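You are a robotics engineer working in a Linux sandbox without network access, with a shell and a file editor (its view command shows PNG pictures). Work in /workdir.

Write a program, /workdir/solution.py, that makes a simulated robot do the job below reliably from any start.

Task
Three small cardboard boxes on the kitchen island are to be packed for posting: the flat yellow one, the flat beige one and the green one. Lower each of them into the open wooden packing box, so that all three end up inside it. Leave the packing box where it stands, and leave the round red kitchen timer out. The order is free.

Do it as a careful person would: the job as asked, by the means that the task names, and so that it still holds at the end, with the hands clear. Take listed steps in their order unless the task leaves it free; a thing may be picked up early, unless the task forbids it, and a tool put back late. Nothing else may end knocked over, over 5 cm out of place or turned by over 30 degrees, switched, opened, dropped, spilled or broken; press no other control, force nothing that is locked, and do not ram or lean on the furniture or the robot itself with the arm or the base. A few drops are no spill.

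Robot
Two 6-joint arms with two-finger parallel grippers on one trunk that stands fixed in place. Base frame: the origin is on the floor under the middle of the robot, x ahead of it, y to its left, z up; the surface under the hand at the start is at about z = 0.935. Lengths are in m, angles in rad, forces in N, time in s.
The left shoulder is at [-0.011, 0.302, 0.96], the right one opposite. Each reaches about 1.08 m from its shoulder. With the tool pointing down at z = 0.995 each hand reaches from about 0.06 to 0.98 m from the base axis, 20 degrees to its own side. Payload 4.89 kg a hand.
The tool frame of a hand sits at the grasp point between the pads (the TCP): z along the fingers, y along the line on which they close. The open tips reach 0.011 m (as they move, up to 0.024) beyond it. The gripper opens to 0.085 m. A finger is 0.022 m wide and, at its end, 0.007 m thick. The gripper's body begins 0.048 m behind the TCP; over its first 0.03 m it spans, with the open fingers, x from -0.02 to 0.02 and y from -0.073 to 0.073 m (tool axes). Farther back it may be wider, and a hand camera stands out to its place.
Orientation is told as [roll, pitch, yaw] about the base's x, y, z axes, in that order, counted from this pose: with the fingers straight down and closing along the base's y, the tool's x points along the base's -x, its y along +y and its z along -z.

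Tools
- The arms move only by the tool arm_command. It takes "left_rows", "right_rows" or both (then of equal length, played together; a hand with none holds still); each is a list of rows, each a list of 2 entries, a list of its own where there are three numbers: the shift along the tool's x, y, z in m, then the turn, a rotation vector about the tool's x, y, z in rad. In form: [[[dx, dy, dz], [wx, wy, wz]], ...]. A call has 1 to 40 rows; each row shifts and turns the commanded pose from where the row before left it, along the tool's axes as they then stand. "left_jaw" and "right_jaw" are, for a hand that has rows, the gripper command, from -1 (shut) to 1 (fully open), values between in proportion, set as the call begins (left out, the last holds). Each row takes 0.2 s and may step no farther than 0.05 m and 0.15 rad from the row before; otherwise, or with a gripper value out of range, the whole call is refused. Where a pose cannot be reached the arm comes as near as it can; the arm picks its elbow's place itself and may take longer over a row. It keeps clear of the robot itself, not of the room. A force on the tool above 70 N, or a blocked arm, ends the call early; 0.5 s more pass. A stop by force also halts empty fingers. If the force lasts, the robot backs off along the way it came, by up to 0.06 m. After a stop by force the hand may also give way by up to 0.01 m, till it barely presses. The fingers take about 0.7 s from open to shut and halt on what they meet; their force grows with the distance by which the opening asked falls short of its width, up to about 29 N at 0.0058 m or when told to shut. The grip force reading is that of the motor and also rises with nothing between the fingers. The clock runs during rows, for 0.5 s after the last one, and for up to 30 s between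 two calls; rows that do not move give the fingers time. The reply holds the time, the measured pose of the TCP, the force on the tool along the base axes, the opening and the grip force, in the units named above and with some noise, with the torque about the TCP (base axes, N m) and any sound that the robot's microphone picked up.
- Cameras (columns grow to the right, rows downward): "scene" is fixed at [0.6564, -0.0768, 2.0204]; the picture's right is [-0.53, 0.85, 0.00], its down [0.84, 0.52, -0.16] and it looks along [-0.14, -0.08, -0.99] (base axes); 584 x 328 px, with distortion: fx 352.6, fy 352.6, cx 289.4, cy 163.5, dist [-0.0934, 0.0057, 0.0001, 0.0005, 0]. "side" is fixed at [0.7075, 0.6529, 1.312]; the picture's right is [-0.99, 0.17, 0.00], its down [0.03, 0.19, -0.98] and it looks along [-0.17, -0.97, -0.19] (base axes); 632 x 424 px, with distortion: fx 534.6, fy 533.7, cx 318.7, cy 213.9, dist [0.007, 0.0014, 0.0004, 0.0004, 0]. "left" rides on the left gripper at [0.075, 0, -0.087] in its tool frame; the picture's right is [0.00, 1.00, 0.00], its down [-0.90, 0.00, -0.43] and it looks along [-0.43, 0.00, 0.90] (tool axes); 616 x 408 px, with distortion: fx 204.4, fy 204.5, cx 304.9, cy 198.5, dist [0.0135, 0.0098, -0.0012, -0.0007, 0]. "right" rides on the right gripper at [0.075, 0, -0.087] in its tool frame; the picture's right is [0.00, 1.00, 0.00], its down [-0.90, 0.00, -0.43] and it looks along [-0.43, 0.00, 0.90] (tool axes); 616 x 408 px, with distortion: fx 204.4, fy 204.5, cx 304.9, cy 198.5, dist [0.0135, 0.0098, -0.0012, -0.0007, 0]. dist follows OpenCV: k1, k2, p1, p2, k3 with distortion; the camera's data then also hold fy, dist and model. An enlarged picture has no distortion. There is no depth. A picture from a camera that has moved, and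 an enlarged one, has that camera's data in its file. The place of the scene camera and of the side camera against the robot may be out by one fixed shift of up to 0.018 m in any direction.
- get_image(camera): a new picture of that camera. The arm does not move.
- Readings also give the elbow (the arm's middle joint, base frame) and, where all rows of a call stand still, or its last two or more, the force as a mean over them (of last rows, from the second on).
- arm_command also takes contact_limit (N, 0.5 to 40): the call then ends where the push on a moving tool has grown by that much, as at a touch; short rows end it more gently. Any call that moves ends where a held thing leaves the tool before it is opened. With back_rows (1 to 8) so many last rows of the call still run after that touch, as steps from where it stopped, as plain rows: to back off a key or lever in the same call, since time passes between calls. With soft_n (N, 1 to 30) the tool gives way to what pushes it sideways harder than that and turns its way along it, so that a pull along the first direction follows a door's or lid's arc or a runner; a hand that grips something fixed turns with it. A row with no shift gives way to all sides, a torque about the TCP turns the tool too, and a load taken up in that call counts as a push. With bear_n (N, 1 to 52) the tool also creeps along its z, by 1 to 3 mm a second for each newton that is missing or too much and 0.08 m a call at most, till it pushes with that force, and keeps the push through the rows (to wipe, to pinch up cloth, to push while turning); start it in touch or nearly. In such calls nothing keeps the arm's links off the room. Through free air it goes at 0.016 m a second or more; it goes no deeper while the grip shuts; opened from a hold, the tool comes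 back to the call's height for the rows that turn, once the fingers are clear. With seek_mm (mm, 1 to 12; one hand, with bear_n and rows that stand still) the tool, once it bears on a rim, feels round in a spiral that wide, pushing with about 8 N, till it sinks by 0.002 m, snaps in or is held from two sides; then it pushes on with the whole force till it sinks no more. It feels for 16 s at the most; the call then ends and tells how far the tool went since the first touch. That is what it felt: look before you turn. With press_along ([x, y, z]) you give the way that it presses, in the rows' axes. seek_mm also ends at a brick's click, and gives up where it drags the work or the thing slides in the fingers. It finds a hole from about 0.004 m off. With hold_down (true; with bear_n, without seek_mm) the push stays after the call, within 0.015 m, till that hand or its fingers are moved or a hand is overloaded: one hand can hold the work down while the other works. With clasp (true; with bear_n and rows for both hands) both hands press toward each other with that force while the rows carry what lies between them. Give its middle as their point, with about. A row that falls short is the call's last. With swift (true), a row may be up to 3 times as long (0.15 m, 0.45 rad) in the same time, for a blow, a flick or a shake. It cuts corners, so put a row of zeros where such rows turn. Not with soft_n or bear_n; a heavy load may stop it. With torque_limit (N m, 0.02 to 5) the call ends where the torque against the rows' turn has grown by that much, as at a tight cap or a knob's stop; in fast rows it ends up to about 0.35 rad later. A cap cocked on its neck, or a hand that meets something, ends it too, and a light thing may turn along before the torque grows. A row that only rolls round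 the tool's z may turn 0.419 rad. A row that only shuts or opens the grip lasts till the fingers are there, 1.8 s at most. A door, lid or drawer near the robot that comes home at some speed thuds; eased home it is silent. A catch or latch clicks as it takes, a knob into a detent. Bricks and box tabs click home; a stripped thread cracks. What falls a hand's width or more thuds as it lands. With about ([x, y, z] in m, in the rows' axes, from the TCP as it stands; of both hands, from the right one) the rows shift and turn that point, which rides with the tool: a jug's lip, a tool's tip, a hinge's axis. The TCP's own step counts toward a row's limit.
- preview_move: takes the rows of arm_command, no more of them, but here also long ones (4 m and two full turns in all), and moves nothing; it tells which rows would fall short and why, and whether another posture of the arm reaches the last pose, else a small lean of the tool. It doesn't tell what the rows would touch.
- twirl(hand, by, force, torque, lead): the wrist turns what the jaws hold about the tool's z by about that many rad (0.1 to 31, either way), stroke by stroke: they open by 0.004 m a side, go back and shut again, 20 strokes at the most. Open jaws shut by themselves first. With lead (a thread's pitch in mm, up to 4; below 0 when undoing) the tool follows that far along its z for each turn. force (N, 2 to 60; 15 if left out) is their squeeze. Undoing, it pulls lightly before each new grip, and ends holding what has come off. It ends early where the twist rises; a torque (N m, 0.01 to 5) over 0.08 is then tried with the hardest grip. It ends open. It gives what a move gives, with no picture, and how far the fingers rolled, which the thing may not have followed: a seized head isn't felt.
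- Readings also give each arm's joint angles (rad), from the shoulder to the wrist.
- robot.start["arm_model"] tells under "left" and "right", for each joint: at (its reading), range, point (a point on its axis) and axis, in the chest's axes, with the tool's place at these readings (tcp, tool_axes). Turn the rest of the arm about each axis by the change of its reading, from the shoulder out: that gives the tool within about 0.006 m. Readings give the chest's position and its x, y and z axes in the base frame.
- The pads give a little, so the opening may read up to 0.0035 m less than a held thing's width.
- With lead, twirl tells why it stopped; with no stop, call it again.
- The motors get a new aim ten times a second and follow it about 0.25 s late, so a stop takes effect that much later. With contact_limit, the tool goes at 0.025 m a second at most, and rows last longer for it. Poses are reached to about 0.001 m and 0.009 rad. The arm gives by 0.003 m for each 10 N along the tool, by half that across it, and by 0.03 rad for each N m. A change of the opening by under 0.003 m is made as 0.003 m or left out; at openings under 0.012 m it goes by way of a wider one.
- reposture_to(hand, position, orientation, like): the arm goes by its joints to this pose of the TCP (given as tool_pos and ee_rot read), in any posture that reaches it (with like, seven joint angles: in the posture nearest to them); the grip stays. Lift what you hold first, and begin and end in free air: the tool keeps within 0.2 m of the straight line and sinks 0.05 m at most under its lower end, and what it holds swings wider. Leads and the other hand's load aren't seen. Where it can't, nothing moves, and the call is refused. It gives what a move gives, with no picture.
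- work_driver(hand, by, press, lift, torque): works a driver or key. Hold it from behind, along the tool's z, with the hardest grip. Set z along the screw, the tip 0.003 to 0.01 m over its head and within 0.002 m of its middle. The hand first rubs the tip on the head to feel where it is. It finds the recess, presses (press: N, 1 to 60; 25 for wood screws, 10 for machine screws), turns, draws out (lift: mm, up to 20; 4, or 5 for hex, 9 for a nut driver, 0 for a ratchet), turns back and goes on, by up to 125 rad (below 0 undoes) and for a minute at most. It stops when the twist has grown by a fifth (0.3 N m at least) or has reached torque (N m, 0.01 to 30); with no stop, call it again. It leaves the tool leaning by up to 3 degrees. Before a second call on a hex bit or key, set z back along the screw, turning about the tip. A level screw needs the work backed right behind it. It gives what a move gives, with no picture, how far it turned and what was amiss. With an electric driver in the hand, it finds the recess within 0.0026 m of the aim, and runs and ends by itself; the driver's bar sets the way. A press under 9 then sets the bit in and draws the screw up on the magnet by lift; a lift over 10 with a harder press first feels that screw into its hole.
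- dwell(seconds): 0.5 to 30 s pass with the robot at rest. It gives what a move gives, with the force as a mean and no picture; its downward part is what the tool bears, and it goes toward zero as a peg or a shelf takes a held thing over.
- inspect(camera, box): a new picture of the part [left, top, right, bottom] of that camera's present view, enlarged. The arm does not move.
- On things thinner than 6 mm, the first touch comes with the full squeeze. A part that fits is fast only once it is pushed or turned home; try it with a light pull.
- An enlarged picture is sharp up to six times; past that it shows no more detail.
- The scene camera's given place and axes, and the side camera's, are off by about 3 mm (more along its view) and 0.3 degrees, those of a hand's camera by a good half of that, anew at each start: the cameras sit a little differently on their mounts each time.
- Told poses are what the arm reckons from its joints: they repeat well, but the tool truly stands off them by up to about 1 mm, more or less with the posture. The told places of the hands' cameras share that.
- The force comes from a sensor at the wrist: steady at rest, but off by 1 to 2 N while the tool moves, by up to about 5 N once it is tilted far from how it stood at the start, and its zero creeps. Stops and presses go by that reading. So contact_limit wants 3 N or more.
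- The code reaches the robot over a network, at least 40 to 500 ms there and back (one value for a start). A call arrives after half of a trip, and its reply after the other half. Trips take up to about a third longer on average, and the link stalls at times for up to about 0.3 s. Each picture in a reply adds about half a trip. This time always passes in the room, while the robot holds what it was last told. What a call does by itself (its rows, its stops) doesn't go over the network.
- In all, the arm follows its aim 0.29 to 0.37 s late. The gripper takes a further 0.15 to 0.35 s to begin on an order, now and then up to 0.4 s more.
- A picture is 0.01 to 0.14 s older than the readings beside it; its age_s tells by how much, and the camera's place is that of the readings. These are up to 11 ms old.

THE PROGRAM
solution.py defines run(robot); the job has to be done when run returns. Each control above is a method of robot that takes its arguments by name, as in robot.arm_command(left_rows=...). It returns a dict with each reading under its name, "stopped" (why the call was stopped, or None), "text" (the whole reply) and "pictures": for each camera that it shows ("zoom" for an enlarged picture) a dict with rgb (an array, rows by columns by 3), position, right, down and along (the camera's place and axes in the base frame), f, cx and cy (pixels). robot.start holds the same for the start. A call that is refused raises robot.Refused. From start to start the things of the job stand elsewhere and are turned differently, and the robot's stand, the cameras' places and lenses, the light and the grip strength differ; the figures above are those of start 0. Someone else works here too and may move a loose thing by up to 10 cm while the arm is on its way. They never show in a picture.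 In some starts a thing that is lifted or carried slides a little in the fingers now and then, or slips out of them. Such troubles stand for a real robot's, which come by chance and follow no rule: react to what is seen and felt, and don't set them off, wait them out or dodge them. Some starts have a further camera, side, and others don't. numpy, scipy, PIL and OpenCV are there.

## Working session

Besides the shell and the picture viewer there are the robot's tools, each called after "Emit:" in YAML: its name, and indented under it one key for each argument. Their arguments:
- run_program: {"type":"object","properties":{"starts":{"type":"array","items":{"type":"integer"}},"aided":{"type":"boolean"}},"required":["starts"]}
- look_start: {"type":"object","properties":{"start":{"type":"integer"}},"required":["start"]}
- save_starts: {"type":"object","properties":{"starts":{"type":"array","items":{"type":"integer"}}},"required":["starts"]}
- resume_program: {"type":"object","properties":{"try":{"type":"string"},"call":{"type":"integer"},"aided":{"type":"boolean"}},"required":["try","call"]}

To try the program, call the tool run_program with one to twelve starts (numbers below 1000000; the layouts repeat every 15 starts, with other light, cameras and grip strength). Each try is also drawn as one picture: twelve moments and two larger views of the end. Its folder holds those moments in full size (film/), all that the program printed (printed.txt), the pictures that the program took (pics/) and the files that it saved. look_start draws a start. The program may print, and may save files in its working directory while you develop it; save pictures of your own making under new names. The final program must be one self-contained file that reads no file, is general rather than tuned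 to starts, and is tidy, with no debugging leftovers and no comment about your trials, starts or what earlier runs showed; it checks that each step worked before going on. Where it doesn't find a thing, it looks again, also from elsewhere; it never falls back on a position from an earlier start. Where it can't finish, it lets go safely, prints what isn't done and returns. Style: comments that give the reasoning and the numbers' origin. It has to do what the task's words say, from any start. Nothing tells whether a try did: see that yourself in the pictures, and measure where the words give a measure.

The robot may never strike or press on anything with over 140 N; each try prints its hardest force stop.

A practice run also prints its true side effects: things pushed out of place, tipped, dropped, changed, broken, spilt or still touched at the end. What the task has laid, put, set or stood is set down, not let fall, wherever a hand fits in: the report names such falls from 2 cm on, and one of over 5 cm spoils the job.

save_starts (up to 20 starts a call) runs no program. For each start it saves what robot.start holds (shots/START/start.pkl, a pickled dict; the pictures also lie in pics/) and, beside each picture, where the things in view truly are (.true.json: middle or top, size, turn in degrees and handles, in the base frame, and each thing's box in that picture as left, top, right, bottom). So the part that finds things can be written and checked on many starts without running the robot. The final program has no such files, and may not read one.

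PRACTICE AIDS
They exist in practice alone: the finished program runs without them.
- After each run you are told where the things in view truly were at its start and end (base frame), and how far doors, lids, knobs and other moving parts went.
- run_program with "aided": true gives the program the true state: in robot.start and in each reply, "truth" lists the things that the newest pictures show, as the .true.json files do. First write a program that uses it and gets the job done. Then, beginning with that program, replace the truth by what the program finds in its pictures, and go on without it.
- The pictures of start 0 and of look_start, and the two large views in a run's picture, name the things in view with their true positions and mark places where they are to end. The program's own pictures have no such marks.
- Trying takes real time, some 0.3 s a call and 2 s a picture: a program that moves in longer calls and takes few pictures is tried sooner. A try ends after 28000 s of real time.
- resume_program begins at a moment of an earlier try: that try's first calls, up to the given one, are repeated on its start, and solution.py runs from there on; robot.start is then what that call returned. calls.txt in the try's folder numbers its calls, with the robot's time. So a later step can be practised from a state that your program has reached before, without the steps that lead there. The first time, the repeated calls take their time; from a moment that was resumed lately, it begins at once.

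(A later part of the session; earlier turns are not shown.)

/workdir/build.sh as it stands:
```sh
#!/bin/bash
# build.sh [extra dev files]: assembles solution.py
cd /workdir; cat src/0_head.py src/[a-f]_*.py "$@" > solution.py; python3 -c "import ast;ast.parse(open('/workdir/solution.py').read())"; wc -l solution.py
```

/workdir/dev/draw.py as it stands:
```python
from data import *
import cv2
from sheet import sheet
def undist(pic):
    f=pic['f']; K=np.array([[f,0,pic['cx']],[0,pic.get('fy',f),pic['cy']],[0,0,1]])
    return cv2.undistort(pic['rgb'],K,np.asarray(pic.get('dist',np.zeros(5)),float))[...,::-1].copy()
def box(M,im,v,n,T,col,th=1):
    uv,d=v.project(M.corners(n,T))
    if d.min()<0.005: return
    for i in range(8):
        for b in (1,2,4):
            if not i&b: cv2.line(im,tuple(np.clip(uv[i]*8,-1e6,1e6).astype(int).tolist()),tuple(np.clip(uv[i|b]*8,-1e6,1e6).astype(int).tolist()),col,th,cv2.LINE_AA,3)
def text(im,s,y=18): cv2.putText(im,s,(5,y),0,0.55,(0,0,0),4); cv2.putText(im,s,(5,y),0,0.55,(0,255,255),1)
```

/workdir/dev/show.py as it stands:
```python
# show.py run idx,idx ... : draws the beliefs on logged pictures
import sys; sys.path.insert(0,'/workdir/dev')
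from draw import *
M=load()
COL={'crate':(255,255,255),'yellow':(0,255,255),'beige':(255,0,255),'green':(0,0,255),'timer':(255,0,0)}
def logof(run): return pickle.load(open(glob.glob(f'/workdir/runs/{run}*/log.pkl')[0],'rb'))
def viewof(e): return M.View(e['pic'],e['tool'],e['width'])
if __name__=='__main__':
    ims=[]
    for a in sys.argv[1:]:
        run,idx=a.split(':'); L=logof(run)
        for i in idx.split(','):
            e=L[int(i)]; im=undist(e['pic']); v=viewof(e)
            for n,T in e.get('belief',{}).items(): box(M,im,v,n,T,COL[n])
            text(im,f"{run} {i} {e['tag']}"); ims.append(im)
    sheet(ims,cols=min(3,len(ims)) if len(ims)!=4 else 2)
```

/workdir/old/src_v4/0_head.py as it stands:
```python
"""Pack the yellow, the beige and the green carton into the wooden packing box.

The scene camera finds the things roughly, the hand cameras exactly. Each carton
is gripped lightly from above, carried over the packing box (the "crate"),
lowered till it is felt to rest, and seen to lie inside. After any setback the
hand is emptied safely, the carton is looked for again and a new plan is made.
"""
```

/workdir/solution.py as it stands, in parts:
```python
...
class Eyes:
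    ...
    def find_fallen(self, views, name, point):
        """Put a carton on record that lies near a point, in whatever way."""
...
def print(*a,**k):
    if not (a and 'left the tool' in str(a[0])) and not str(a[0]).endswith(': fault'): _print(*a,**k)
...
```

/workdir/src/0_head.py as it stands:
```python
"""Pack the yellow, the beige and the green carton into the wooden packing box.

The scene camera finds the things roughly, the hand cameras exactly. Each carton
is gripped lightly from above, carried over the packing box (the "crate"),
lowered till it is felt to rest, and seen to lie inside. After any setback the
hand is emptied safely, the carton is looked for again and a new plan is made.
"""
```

```bash
cd /workdir/dev && cat > tlabel.py <<'E'
from show import *
for run,c in [(225,10),(227,10),(230,12),(232,15),(228,15),(229,10),(231,10),(233,10),(226,9)]:
    es=[e for e in logof(f'014_start{run}') if e.get('case')==c]; b=dict(es[0]['belief']); E=M.Eyes(None,None,b); E.find_fallen([viewof(e) for e in es],'beige',es[0]['point'])
    seeds={tuple(t['centre']) for e in es for t in e['truth'] if t['name']=='seed box'}
    print(run,'beige fit',b['beige'][:3,3].round(3),'yellow on record',b['yellow'][:3,3].round(3) if 'yellow' in b else None,'true flat boxes',seeds)
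E
python3 tlabel.py; cd ..; ./build.sh; awk 'length>120' solution.py | wc -l; grep -n -i -E "fault|logger|pickle|DBG|truth|environ" solution.py; md5sum solution.py
```

```text
225 beige fit [ 0.785 -0.311  0.946] yellow on record None true flat boxes {(0.821, -0.205, 0.956), (0.785, -0.312, 0.946)}
227 beige fit [ 0.542 -0.14   0.946] yellow on record None true flat boxes {(0.433, -0.018, 0.985), (0.541, -0.139, 0.946)}
230 beige fit [0.598 0.08  0.982] yellow on record None true flat boxes {(0.597, 0.08, 0.988), (0.576, 0.025, 1.046)}
232 beige fit [ 0.87  -0.27   0.969] yellow on record None true flat boxes {(0.749, -0.152, 1.046), (0.871, -0.27, 0.972)}
228 beige fit [ 0.723 -0.111  0.946] yellow on record None true flat boxes {(0.615, -0.117, 0.946), (0.721, -0.11, 0.946)}
229 beige fit [ 0.801 -0.014  0.946] yellow on record None true flat boxes {(0.802, -0.015, 0.946), (0.712, -0.028, 0.946)}
231 beige fit [ 0.646 -0.355  0.946] yellow on record None true flat boxes {(0.645, -0.354, 0.946), (0.792, -0.298, 0.977)}
233 beige fit [ 0.72  -0.064  0.946] yellow on record None true flat boxes {(0.721, -0.066, 0.946), (0.628, 0.039, 1.046)}
226 beige fit [ 0.847 -0.254  0.946] yellow on record None true flat boxes {(0.592, 0.057, 1.046), (0.847, -0.253, 0.946)}
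1540 solution.py
0
558:    rng, screens = np.random.default_rng(0), [view.depth(others) for view in views]
e1c8a4281004e90d9c832b86c1aa424c  solution.py
```

Emit:
run_program:
  starts: [2000,2001,2002,2003,2004,2005,2006,2007,2008,2009,2010,2011]

```text
start 2000: the program ran to its end; ended at 133 s after 51 calls; force stops 0; side effects: none; picture: runs/028_start2000/film.png
truly, at the start (base frame, m): seed box middle [0.426, -0.214, 0.946], turned -122.0 degrees; comb box middle [0.628, 0.097, 0.985], turned 61.0 degrees; seed box middle [0.738, -0.211, 0.946], turned 121.0 degrees; stock cube box middle [0.393, 0.393, 0.971], turned -35.0 degrees
truly, at the end (base frame, m): seed box middle [0.625, 0.097, 0.956], turned -119.0 degrees; comb box middle [0.628, 0.097, 0.985], turned 61.0 degrees; seed box middle [0.625, 0.098, 0.978], turned 61.0 degrees; stock cube box middle [0.652, 0.142, 0.981], turned -29.0 degrees
truly, parts that move: island upper left drawer slides from 0 (shut) to 440 (open) mm: 0 at the start, 0 to 0 on the way, 0 at the end; dial turns from 0 (shut) to 355 (open) degrees: 0 at the start, 0 to 0 on the way, 0 at the end
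All three boxes are inside the packing box.

start 2001: the program ran to its end; ended at 170 s after 69 calls; force stops 0; side effects: none; picture: runs/028_start2001/film.png
truly, at the start (base frame, m): seed box middle [0.492, -0.316, 0.946], turned 112.0 degrees; comb box middle [0.912, -0.223, 0.985], turned -9.0 degrees; seed box middle [0.644, -0.354, 0.946], turned 99.0 degrees; stock cube box middle [0.522, -0.059, 0.971], turned 120.0 degrees
truly, at the end (base frame, m): seed box middle [0.909, -0.224, 0.956], turned 171.0 degrees; comb box middle [0.912, -0.223, 0.985], turned -9.0 degrees; seed box middle [0.906, -0.222, 0.978], turned 170.0 degrees; stock cube box middle [0.856, -0.214, 0.981], turned 81.0 degrees
truly, parts that move: island upper left drawer slides from 0 (shut) to 440 (open) mm: 0 at the start, 0 to 0 on the way, 0 at the end; island upper right drawer slides from 0 (shut) to 440 (open) mm: 0 at the start, 0 to 0 on the way, 0 at the end; dial turns from 0 (shut) to 355 (open) degrees: 0 at the start, 0 to 0 on the way, 0 at the end
Setback with the green box: stopped in row 1 (right hand): the held thing left the tool; the commanded pose is now the measured one
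All three boxes are inside the packing box.

start 2002: the program ran to its end; ended at 147 s after 52 calls; force stops 0; side effects: none; picture: runs/028_start2002/film.png
truly, at the start (base frame, m): seed box middle [0.626, -0.144, 0.946], turned -140.0 degrees; comb box middle [0.818, -0.154, 0.985], turned -15.0 degrees; seed box middle [0.992, -0.274, 0.946], turned -147.0 degrees; stock cube box middle [0.713, 0.341, 0.971], turned -63.0 degrees
truly, at the end (base frame, m): seed box middle [0.818, -0.153, 0.956], turned 165.0 degrees; comb box middle [0.818, -0.154, 0.985], turned -15.0 degrees; seed box middle [0.812, -0.16, 0.978], turned -15.0 degrees; stock cube box middle [0.768, -0.139, 0.981], turned -105.0 degrees
truly, parts that move: dial turns from 0 (shut) to 355 (open) degrees: 0 at the start, 0 to 0 on the way, 0 at the end; island upper left drawer slides from 0 (shut) to 440 (open) mm: 0 at the start, 0 to 0 on the way, 0 at the end
All three boxes are inside the packing box.

start 2003: the program ran to its end; ended at 132 s after 50 calls; force stops 0; side effects: none; picture: runs/028_start2003/film.png
truly, at the start (base frame, m): seed box middle [0.399, -0.387, 0.946], turned 21.0 degrees; comb box middle [0.66, 0.087, 0.985], turned -29.0 degrees; seed box middle [0.809, -0.286, 0.946], turned 113.0 degrees; stock cube box middle [0.48, 0.036, 0.971], turned -83.0 degrees; dial middle [0.689, 0.25, 0.983], turned to 0.0 degrees (shut 0.0, open 355.0)
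truly, at the end (base frame, m): seed box middle [0.659, 0.089, 0.956], turned -29.0 degrees; comb box middle [0.66, 0.087, 0.985], turned -29.0 degrees; seed box middle [0.656, 0.091, 0.978], turned 150.0 degrees; stock cube box middle [0.703, 0.062, 0.981], turned -119.0 degrees; pastry board middle [0.625, -0.735, 0.949], turned -90.0 degrees
truly, parts that move: dial turns from 0 (shut) to 355 (open) degrees: 0 at the start, 0 to 0 on the way, 0 at the end; island upper right drawer slides from 0 (shut) to 440 (open) mm: 0 at the start, 0 to 0 on the way, 0 at the end; island upper left drawer slides from 0 (shut) to 440 (open) mm: 0 at the start, 0 to 0 on the way, 0 at the end
All three boxes are inside the packing box.

start 2004: the program ran to its end; ended at 117 s after 50 calls; force stops 0; side effects: none; picture: runs/028_start2004/film.png
truly, at the start (base frame, m): seed box middle [0.63, -0.379, 0.946], turned 70.0 degrees; comb box middle [0.663, -0.106, 0.985], turned 122.0 degrees; seed box middle [0.929, -0.148, 0.946], turned 76.0 degrees; stock cube box middle [0.503, -0.038, 0.971], turned 56.0 degrees
truly, at the end (base frame, m): seed box middle [0.661, -0.106, 0.956], turned 122.0 degrees; comb box middle [0.663, -0.106, 0.985], turned 122.0 degrees; seed box middle [0.661, -0.106, 0.978], turned 122.0 degrees; stock cube box middle [0.633, -0.064, 0.981], turned 32.0 degrees
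truly, parts that move: island upper right drawer slides from 0 (shut) to 440 (open) mm: 0 at the start, 0 to 0 on the way, 0 at the end; dial turns from 0 (shut) to 355 (open) degrees: 0 at the start, 0 to 0 on the way, 0 at the end; island upper left drawer slides from 0 (shut) to 440 (open) mm: 0 at the start, 0 to 0 on the way, 0 at the end
All three boxes are inside the packing box.

start 2005: the program ran to its end; ended at 138 s after 51 calls; force stops 0; side effects: none; picture: runs/028_start2005/film.png
truly, at the start (base frame, m): seed box middle [0.553, -0.189, 0.946], turned 164.0 degrees; comb box middle [0.62, 0.045, 0.985], turned 34.0 degrees; seed box middle [0.821, -0.371, 0.946], turned 157.0 degrees; stock cube box middle [0.654, 0.413, 0.971], turned 138.0 degrees
truly, at the end (base frame, m): seed box middle [0.618, 0.044, 0.956], turned -146.0 degrees; comb box middle [0.62, 0.045, 0.985], turned 33.0 degrees; seed box middle [0.617, 0.042, 0.978], turned -146.0 degrees; stock cube box middle [0.66, 0.072, 0.981], turned 124.0 degrees
truly, parts that move: island upper left drawer slides from 0 (shut) to 440 (open) mm: 0 at the start, 0 to 0 on the way, 0 at the end; dial turns from 0 (shut) to 355 (open) degrees: 0 at the start, 0 to 0 on the way, 0 at the end; island upper right drawer slides from 0 (shut) to 440 (open) mm: 0 at the start, 0 to 0 on the way, 0 at the end
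All three boxes are inside the packing box.

start 2006: the program ran to its end; ended at 238 s after 88 calls; force stops 0; side effects: none; picture: runs/028_start2006/film.png
truly, at the start (base frame, m): seed box middle [0.474, 0.153, 0.946], turned 148.0 degrees; comb box middle [0.866, 0.077, 0.985], turned -8.0 degrees; seed box middle [0.975, -0.063, 0.946], turned 149.0 degrees; stock cube box middle [0.559, 0.395, 0.971], turned 64.0 degrees
truly, at the end (base frame, m): seed box middle [0.861, 0.076, 0.956], turned 172.0 degrees; comb box middle [0.866, 0.077, 0.985], turned -8.0 degrees; seed box middle [0.86, 0.076, 0.978], turned 172.0 degrees; stock cube box middle [0.809, 0.081, 0.981], turned 83.0 degrees
truly, parts that move: island upper left drawer slides from 0 (shut) to 440 (open) mm: 0 at the start, 0 to 0 on the way, 0 at the end; dial turns from 0 (shut) to 355 (open) degrees: 0 at the start, 0 to 0 on the way, 0 at the end
Setback with the yellow box: stopped in row 6 (left hand): the held thing left the tool; the commanded pose is now the measured one
Setback with the yellow box: stopped in row 10 (left hand): the held thing left the tool; the commanded pose is now the measured one
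All three boxes are inside the packing box.

start 2007: the program ran to its end; ended at 127 s after 51 calls; force stops 0; side effects: none; picture: runs/028_start2007/film.png
truly, at the start (base frame, m): seed box middle [0.555, -0.174, 0.946], turned -125.0 degrees; comb box middle [0.635, 0.094, 0.985], turned -63.0 degrees; seed box middle [0.791, -0.257, 0.946], turned -86.0 degrees; stock cube box middle [0.425, 0.157, 0.971], turned 87.0 degrees
truly, at the end (base frame, m): seed box middle [0.634, 0.094, 0.956], turned -62.0 degrees; comb box middle [0.635, 0.094, 0.985], turned -63.0 degrees; seed box middle [0.634, 0.093, 0.978], turned -63.0 degrees; stock cube box middle [0.61, 0.141, 0.981], turned 27.0 degrees
truly, parts that move: dial turns from 0 (shut) to 355 (open) degrees: 0 at the start, 0 to 0 on the way, 0 at the end; island upper left drawer slides from 0 (shut) to 440 (open) mm: 0 at the start, 0 to 0 on the way, 0 at the end
All three boxes are inside the packing box.

start 2008: the program ran to its end; ended at 133 s after 52 calls; force stops 0; side effects: none; picture: runs/028_start2008/film.png
truly, at the start (base frame, m): seed box middle [0.535, -0.133, 0.946], turned -12.0 degrees; comb box middle [0.773, -0.022, 0.985], turned 94.0 degrees; seed box middle [0.65, -0.274, 0.946], turned -160.0 degrees; stock cube box middle [0.561, 0.347, 0.971], turned -114.0 degrees
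truly, at the end (base frame, m): seed box middle [0.772, -0.022, 0.956], turned -86.0 degrees; comb box middle [0.773, -0.022, 0.985], turned 94.0 degrees; seed box middle [0.771, -0.021, 0.978], turned -85.0 degrees; stock cube box middle [0.766, 0.03, 0.981], turned 5.0 degrees
truly, parts that move: dial turns from 0 (shut) to 355 (open) degrees: 0 at the start, 0 to 0 on the way, 0 at the end; island upper left drawer slides from 0 (shut) to 440 (open) mm: 0 at the start, 0 to 0 on the way, 0 at the end; island upper right drawer slides from 0 (shut) to 440 (open) mm: 0 at the start, 0 to 0 on the way, 0 at the end
All three boxes are inside the packing box.

start 2009: the program ran to its end; ended at 174 s after 68 calls; force stops 0; side effects: none; picture: runs/028_start2009/film.png
truly, at the start (base frame, m): seed box middle [0.634, -0.031, 0.946], turned 151.0 degrees; comb box middle [0.508, 0.175, 0.985], turned -166.0 degrees; seed box middle [0.654, -0.149, 0.946], turned 135.0 degrees; stock cube box middle [0.743, 0.133, 0.971], turned -30.0 degrees
truly, at the end (base frame, m): seed box middle [0.508, 0.173, 0.956], turned -166.0 degrees; comb box middle [0.508, 0.175, 0.985], turned -166.0 degrees; seed box middle [0.508, 0.174, 0.978], turned -166.0 degrees; stock cube box middle [0.556, 0.187, 0.981], turned -76.0 degrees
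truly, parts that move: dial turns from 0 (shut) to 355 (open) degrees: 0 at the start, 0 to 0 on the way, 0 at the end; island upper left drawer slides from 0 (shut) to 440 (open) mm: 0 at the start, 0 to 0 on the way, 0 at the end
Setback with the beige box: stopped in row 7 (right hand): the held thing left the tool; the commanded pose is now the measured one
All three boxes are inside the packing box.

start 2010: the program ran to its end; ended at 203 s after 84 calls; force stops 0; side effects: none; picture: runs/028_start2010/film.png
truly, at the start (base frame, m): seed box middle [0.59, -0.257, 0.946], turned -122.0 degrees; comb box middle [0.876, -0.198, 0.985], turned 0.0 degrees; seed box middle [0.687, -0.435, 0.946], turned -72.0 degrees; stock cube box middle [0.52, -0.025, 0.971], turned -134.0 degrees
truly, at the end (base frame, m): seed box middle [0.875, -0.197, 0.956], turned -180.0 degrees; comb box middle [0.876, -0.198, 0.985], turned 0.0 degrees; seed box middle [0.876, -0.196, 0.978], turned 0.0 degrees; stock cube box middle [0.825, -0.198, 0.981], turned -90.0 degrees
truly, parts that move: dial turns from 0 (shut) to 355 (open) degrees: 0 at the start, 0 to 0 on the way, 0 at the end; island upper left drawer slides from 0 (shut) to 440 (open) mm: 0 at the start, 0 to 0 on the way, 0 at the end; island upper right drawer slides from 0 (shut) to 440 (open) mm: 0 at the start, 0 to 0 on the way, 0 at the end
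Setback with the green box: stopped in row 7 (right hand): the held thing left the tool; the commanded pose is now the measured one
Setback with the green box: stopped in row 5 (right hand): the held thing left the tool; the commanded pose is now the measured one
All three boxes are inside the packing box.

start 2011: the program ran to its end; ended at 133 s after 51 calls; force stops 0; side effects: none; picture: runs/028_start2011/film.png
truly, at the start (base frame, m): seed box middle [0.666, -0.064, 0.946], turned 154.0 degrees; comb box middle [0.549, 0.127, 0.985], turned -39.0 degrees; seed box middle [0.847, -0.252, 0.946], turned -35.0 degrees; stock cube box middle [0.498, 0.416, 0.971], turned -123.0 degrees
truly, at the end (base frame, m): seed box middle [0.548, 0.126, 0.956], turned 141.0 degrees; comb box middle [0.549, 0.127, 0.985], turned -39.0 degrees; seed box middle [0.548, 0.126, 0.978], turned -39.0 degrees; stock cube box middle [0.509, 0.159, 0.981], turned -129.0 degrees
truly, parts that move: island upper left drawer slides from 0 (shut) to 440 (open) mm: 0 at the start, 0 to 0 on the way, 0 at the end; dial turns from 0 (shut) to 355 (open) degrees: 0 at the start, 0 to 0 on the way, 0 at the end
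All three boxes are inside the packing box.
```

Emit:
run_program:
  starts: [2012,2013,2014,2015,2016,2017,2018,2019,2027,2028,2029,2021]

```text
start 2012: the program ran to its end; ended at 143 s after 52 calls; force stops 0; side effects: none; picture: runs/029_start2012/film.png
truly, at the start (base frame, m): seed box middle [0.405, -0.134, 0.946], turned 67.0 degrees; comb box middle [0.456, 0.001, 0.985], turned -171.0 degrees; seed box middle [0.6, -0.337, 0.946], turned -128.0 degrees; stock cube box middle [0.46, 0.394, 0.971], turned -140.0 degrees; dial middle [0.695, 0.25, 0.983], turned to 0.0 degrees (shut 0.0, open 355.0); kitchen timer middle [0.695, 0.25, 0.952], turned -90.0 degrees
truly, at the end (base frame, m): seed box middle [0.456, 0.003, 0.956], turned 9.0 degrees; comb box middle [0.456, 0.001, 0.985], turned -171.0 degrees; seed box middle [0.455, 0.002, 0.978], turned -171.0 degrees; stock cube box middle [0.507, 0.008, 0.981], turned -80.0 degrees; pastry board middle [0.625, -0.735, 0.949], turned -90.0 degrees
truly, parts that move: dial turns from 0 (shut) to 355 (open) degrees: 0 at the start, 0 to 0 on the way, 0 at the end; island upper left drawer slides from 0 (shut) to 440 (open) mm: 0 at the start, 0 to 0 on the way, 0 at the end; island upper right drawer slides from 0 (shut) to 440 (open) mm: 0 at the start, 0 to 0 on the way, 0 at the end
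All three boxes are inside the packing box.

start 2013: the program ran to its end; ended at 168 s after 66 calls; force stops 0; side effects: none; picture: runs/029_start2013/film.png
truly, at the start (base frame, m): seed box middle [0.659, -0.128, 0.946], turned 72.0 degrees; comb box middle [0.609, 0.064, 0.985], turned 88.0 degrees; seed box middle [0.983, -0.4, 0.946], turned 178.0 degrees; stock cube box middle [0.552, 0.264, 0.971], turned -66.0 degrees
truly, at the end (base frame, m): seed box middle [0.606, 0.065, 0.956], turned 88.0 degrees; comb box middle [0.609, 0.064, 0.985], turned 88.0 degrees; seed box middle [0.607, 0.065, 0.978], turned -92.0 degrees; stock cube box middle [0.61, 0.116, 0.981], turned -2.0 degrees
truly, parts that move: dial turns from 0 (shut) to 355 (open) degrees: 0 at the start, 0 to 0 on the way, 0 at the end; island upper left drawer slides from 0 (shut) to 440 (open) mm: 0 at the start, 0 to 0 on the way, 0 at the end
All three boxes are inside the packing box.

start 2014: the program ran to its end; ended at 141 s after 51 calls; force stops 0; side effects: none; picture: runs/029_start2014/film.png
truly, at the start (base frame, m): seed box middle [0.696, -0.175, 0.946], turned 35.0 degrees; comb box middle [0.721, 0.106, 0.985], turned 143.0 degrees; seed box middle [1.018, -0.343, 0.946], turned 117.0 degrees; stock cube box middle [0.854, 0.383, 0.971], turned 11.0 degrees
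truly, at the end (base frame, m): seed box middle [0.721, 0.106, 0.956], turned -37.0 degrees; comb box middle [0.721, 0.106, 0.985], turned 143.0 degrees; seed box middle [0.721, 0.106, 0.978], turned 143.0 degrees; stock cube box middle [0.678, 0.137, 0.981], turned 53.0 degrees
truly, parts that move: island upper left drawer slides from 0 (shut) to 440 (open) mm: 0 at the start, 0 to 0 on the way, 0 at the end; dial turns from 0 (shut) to 355 (open) degrees: 0 at the start, 0 to 0 on the way, 0 at the end
All three boxes are inside the packing box.

start 2015: the program ran to its end; ended at 128 s after 51 calls; force stops 0; side effects: none; picture: runs/029_start2015/film.png
truly, at the start (base frame, m): seed box middle [0.426, -0.214, 0.946], turned -122.0 degrees; comb box middle [0.628, 0.097, 0.985], turned 61.0 degrees; seed box middle [0.738, -0.211, 0.946], turned 121.0 degrees; stock cube box middle [0.393, 0.393, 0.971], turned -35.0 degrees
truly, at the end (base frame, m): seed box middle [0.627, 0.098, 0.956], turned -119.0 degrees; comb box middle [0.628, 0.097, 0.985], turned 61.0 degrees; seed box middle [0.627, 0.098, 0.978], turned 61.0 degrees; stock cube box middle [0.652, 0.143, 0.981], turned -29.0 degrees
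truly, parts that move: island upper left drawer slides from 0 (shut) to 440 (open) mm: 0 at the start, 0 to 0 on the way, 0 at the end; dial turns from 0 (shut) to 355 (open) degrees: 0 at the start, 0 to 0 on the way, 0 at the end
All three boxes are inside the packing box.

start 2016: the program ran to its end; ended at 122 s after 50 calls; force stops 0; side effects: none; picture: runs/029_start2016/film.png
truly, at the start (base frame, m): seed box middle [0.492, -0.316, 0.946], turned 112.0 degrees; comb box middle [0.912, -0.223, 0.985], turned -9.0 degrees; seed box middle [0.644, -0.354, 0.946], turned 99.0 degrees; stock cube box middle [0.522, -0.059, 0.971], turned 120.0 degrees
truly, at the end (base frame, m): seed box middle [0.911, -0.225, 0.956], turned 171.0 degrees; comb box middle [0.912, -0.223, 0.985], turned -9.0 degrees; seed box middle [0.909, -0.221, 0.978], turned -9.0 degrees; stock cube box middle [0.859, -0.214, 0.981], turned 80.0 degrees
truly, parts that move: island upper left drawer slides from 0 (shut) to 440 (open) mm: 0 at the start, 0 to 0 on the way, 0 at the end; island upper right drawer slides from 0 (shut) to 440 (open) mm: 0 at the start, 0 to 0 on the way, 0 at the end; dial turns from 0 (shut) to 355 (open) degrees: 0 at the start, 0 to 0 on the way, 0 at the end
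All three boxes are inside the packing box.

start 2017: the program ran to its end; ended at 168 s after 66 calls; force stops 0; side effects: none; picture: runs/029_start2017/film.png
truly, at the start (base frame, m): seed box middle [0.626, -0.144, 0.946], turned -140.0 degrees; comb box middle [0.818, -0.154, 0.985], turned -15.0 degrees; seed box middle [0.992, -0.274, 0.946], turned -147.0 degrees; stock cube box middle [0.713, 0.341, 0.971], turned -63.0 degrees
truly, at the end (base frame, m): seed box middle [0.818, -0.154, 0.956], turned 165.0 degrees; comb box middle [0.818, -0.154, 0.985], turned -15.0 degrees; seed box middle [0.816, -0.154, 0.978], turned 165.0 degrees; stock cube box middle [0.767, -0.14, 0.981], turned -105.0 degrees
truly, parts that move: dial turns from 0 (shut) to 355 (open) degrees: 0 at the start, 0 to 0 on the way, 0 at the end; island upper left drawer slides from 0 (shut) to 440 (open) mm: 0 at the start, 0 to 0 on the way, 0 at the end; island upper right drawer slides from 0 (shut) to 440 (open) mm: 0 at the start, 0 to 0 on the way, 0 at the end
All three boxes are inside the packing box.

start 2018: the program ran to its end; ended at 220 s after 86 calls; force stops 0; side effects: none; picture: runs/029_start2018/film.png
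truly, at the start (base frame, m): seed box middle [0.399, -0.387, 0.946], turned 21.0 degrees; comb box middle [0.66, 0.087, 0.985], turned -29.0 degrees; seed box middle [0.809, -0.286, 0.946], turned 113.0 degrees; stock cube box middle [0.48, 0.036, 0.971], turned -83.0 degrees; dial middle [0.689, 0.25, 0.983], turned to 0.0 degrees (shut 0.0, open 355.0); kitchen timer middle [0.689, 0.25, 0.952], turned -90.0 degrees
truly, at the end (base frame, m): seed box middle [0.659, 0.089, 0.956], turned -29.0 degrees; comb box middle [0.66, 0.087, 0.985], turned -29.0 degrees; seed box middle [0.657, 0.087, 0.978], turned 151.0 degrees; stock cube box middle [0.615, 0.113, 0.981], turned -119.0 degrees; pastry board middle [0.625, -0.735, 0.949], turned -90.0 degrees
truly, parts that move: dial turns from 0 (shut) to 355 (open) degrees: 0 at the start, 0 to 0 on the way, 0 at the end; island upper right drawer slides from 0 (shut) to 440 (open) mm: 0 at the start, 0 to 0 on the way, 0 at the end; island upper left drawer slides from 0 (shut) to 440 (open) mm: 0 at the start, 0 to 0 on the way, 0 at the end
Setback with the beige box: stopped in row 8 (right hand): the held thing left the tool; the commanded pose is now the measured one
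Setback with the green box: stopped in row 4 (right hand): the held thing left the tool; the commanded pose is now the measured one
All three boxes are inside the packing box.

start 2019: the program ran to its end; ended at 188 s after 69 calls; force stops 0; side effects: none; picture: runs/029_start2019/film.png
truly, at the start (base frame, m): seed box middle [0.63, -0.379, 0.946], turned 70.0 degrees; comb box middle [0.663, -0.106, 0.985], turned 122.0 degrees; seed box middle [0.929, -0.148, 0.946], turned 76.0 degrees; stock cube box middle [0.503, -0.038, 0.971], turned 56.0 degrees
truly, at the end (base frame, m): seed box middle [0.662, -0.106, 0.956], turned 122.0 degrees; comb box middle [0.663, -0.106, 0.985], turned 122.0 degrees; seed box middle [0.661, -0.106, 0.978], turned 122.0 degrees; stock cube box middle [0.635, -0.063, 0.981], turned 32.0 degrees
truly, parts that move: island upper right drawer slides from 0 (shut) to 440 (open) mm: 0 at the start, 0 to 0 on the way, 0 at the end; dial turns from 0 (shut) to 355 (open) degrees: 0 at the start, 0 to 0 on the way, 0 at the end; island upper left drawer slides from 0 (shut) to 440 (open) mm: 0 at the start, 0 to 0 on the way, 0 at the end
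Setback with the yellow box: stopped in row 9 (right hand): the held thing left the tool; the commanded pose is now the measured one
All three boxes are inside the packing box.

start 2027: the program ran to its end; ended at 129 s after 52 calls; force stops 0; side effects: none; picture: runs/029_start2027/film.png
truly, at the start (base frame, m): seed box middle [0.405, -0.134, 0.946], turned 67.0 degrees; comb box middle [0.456, 0.001, 0.985], turned -171.0 degrees; seed box middle [0.6, -0.337, 0.946], turned -128.0 degrees; stock cube box middle [0.46, 0.394, 0.971], turned -140.0 degrees; dial middle [0.695, 0.25, 0.983], turned to 0.0 degrees (shut 0.0, open 355.0); kitchen timer middle [0.695, 0.25, 0.952], turned -90.0 degrees
truly, at the end (base frame, m): seed box middle [0.456, 0.001, 0.956], turned 9.0 degrees; comb box middle [0.456, 0.001, 0.985], turned -171.0 degrees; seed box middle [0.456, 0.003, 0.978], turned -170.0 degrees; stock cube box middle [0.508, 0.01, 0.981], turned -81.0 degrees; pastry board middle [0.625, -0.735, 0.949], turned -90.0 degrees
truly, parts that move: dial turns from 0 (shut) to 355 (open) degrees: 0 at the start, 0 to 0 on the way, 0 at the end; island upper left drawer slides from 0 (shut) to 440 (open) mm: 0 at the start, 0 to 0 on the way, 0 at the end; island upper right drawer slides from 0 (shut) to 440 (open) mm: 0 at the start, 0 to 0 on the way, 0 at the end
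All three boxes are inside the packing box.

start 2028: the program ran to its end; ended at 231 s after 89 calls; force stops 0; side effects: none; picture: runs/029_start2028/film.png
truly, at the start (base frame, m): seed box middle [0.659, -0.128, 0.946], turned 72.0 degrees; comb box middle [0.609, 0.064, 0.985], turned 88.0 degrees; seed box middle [0.983, -0.4, 0.946], turned 178.0 degrees; stock cube box middle [0.552, 0.264, 0.971], turned -66.0 degrees
truly, at the end (base frame, m): seed box middle [0.608, 0.065, 0.956], turned 88.0 degrees; comb box middle [0.609, 0.064, 0.985], turned 88.0 degrees; seed box middle [0.608, 0.068, 0.978], turned 89.0 degrees; stock cube box middle [0.61, 0.116, 0.981], turned -1.0 degrees
truly, parts that move: dial turns from 0 (shut) to 355 (open) degrees: 0 at the start, 0 to 0 on the way, 0 at the end; island upper left drawer slides from 0 (shut) to 440 (open) mm: 0 at the start, 0 to 0 on the way, 0 at the end
Setback with the beige box: stopped in row 12 (right hand): the held thing left the tool; the commanded pose is now the measured one
Setback with the beige box: stopped in row 8 (right hand): the held thing left the tool; the commanded pose is now the measured one
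All three boxes are inside the packing box.

start 2029: the program ran to its end; ended at 136 s after 51 calls; force stops 0; side effects: none; picture: runs/029_start2029/film.png
truly, at the start (base frame, m): seed box middle [0.696, -0.175, 0.946], turned 35.0 degrees; comb box middle [0.721, 0.106, 0.985], turned 143.0 degrees; seed box middle [1.018, -0.343, 0.946], turned 117.0 degrees; stock cube box middle [0.854, 0.383, 0.971], turned 11.0 degrees
truly, at the end (base frame, m): seed box middle [0.72, 0.106, 0.956], turned 143.0 degrees; comb box middle [0.721, 0.106, 0.985], turned 143.0 degrees; seed box middle [0.721, 0.102, 0.978], turned 143.0 degrees; stock cube box middle [0.679, 0.138, 0.981], turned 53.0 degrees
truly, parts that move: island upper left drawer slides from 0 (shut) to 440 (open) mm: 0 at the start, 0 to 0 on the way, 0 at the end; dial turns from 0 (shut) to 355 (open) degrees: 0 at the start, 0 to 0 on the way, 0 at the end
All three boxes are inside the packing box.

start 2021: the program ran to its end; ended at 151 s after 52 calls; force stops 0; side effects: none; picture: runs/029_start2021/film.png
truly, at the start (base frame, m): seed box middle [0.474, 0.153, 0.946], turned 148.0 degrees; comb box middle [0.866, 0.077, 0.985], turned -8.0 degrees; seed box middle [0.975, -0.063, 0.946], turned 149.0 degrees; stock cube box middle [0.559, 0.395, 0.971], turned 64.0 degrees
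truly, at the end (base frame, m): seed box middle [0.864, 0.076, 0.956], turned 172.0 degrees; comb box middle [0.866, 0.077, 0.985], turned -8.0 degrees; seed box middle [0.867, 0.075, 0.978], turned 172.0 degrees; stock cube box middle [0.811, 0.082, 0.981], turned 83.0 degrees
truly, parts that move: island upper left drawer slides from 0 (shut) to 440 (open) mm: 0 at the start, 0 to 0 on the way, 0 at the end; dial turns from 0 (shut) to 355 (open) degrees: 0 at the start, 0 to 0 on the way, 0 at the end
All three boxes are inside the packing box.
```

View /workdir/runs/028_start2006/film.png

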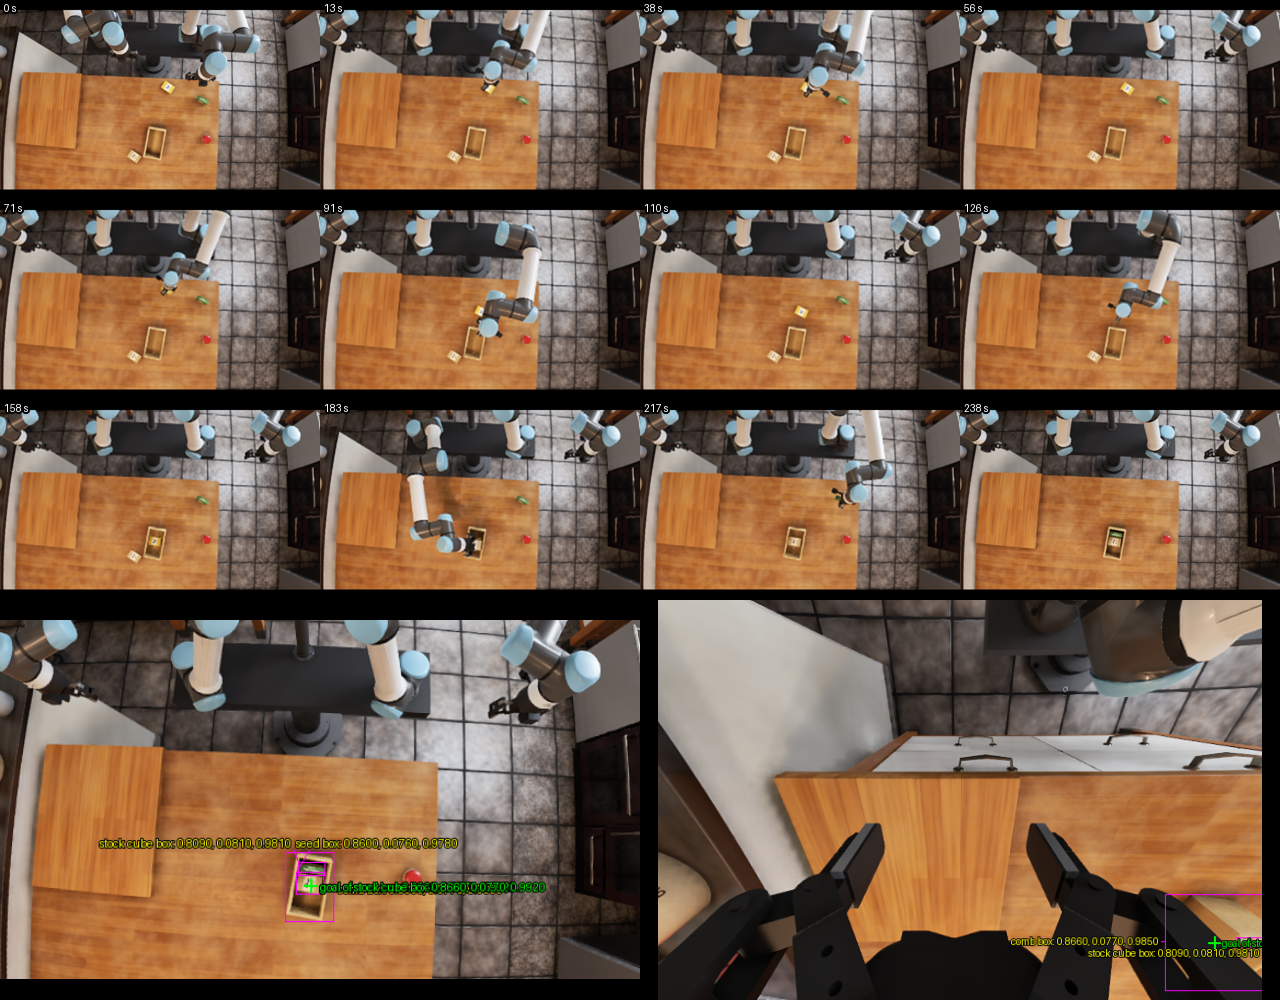

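```bash
cd /workdir && md5sum solution.py runs/02[89]_*/solution.py | cut -d' ' -f1 | uniq -c; echo "slips: $(cat runs/02[89]_*/printed.txt | grep -c 'left the tool') in $(grep -l 'left the tool' runs/02[89]_*/printed.txt | wc -l) tries"; cat runs/02[89]_*/printed.txt | grep -v 'left the tool' | sort | uniq -c; ls -d runs/02[89]_* | sed 's/.*start//' | awk '{print $1%15}' | sort -nu | wc -l; grep -n -E "^import|^from" solution.py; grep -n -i -E "#.*(start [0-9]|trial|earlier run|debug)" solution.py
```

```text
     25 e1c8a4281004e90d9c832b86c1aa424c
slips: 11 in 7 tries
     24 All three boxes are inside the packing box.
15
8:import itertools
9:from dataclasses import dataclass, replace
11:import cv2
12:import numpy as np
13:from scipy import ndimage
14:from scipy.spatial.transform import Rotation
```

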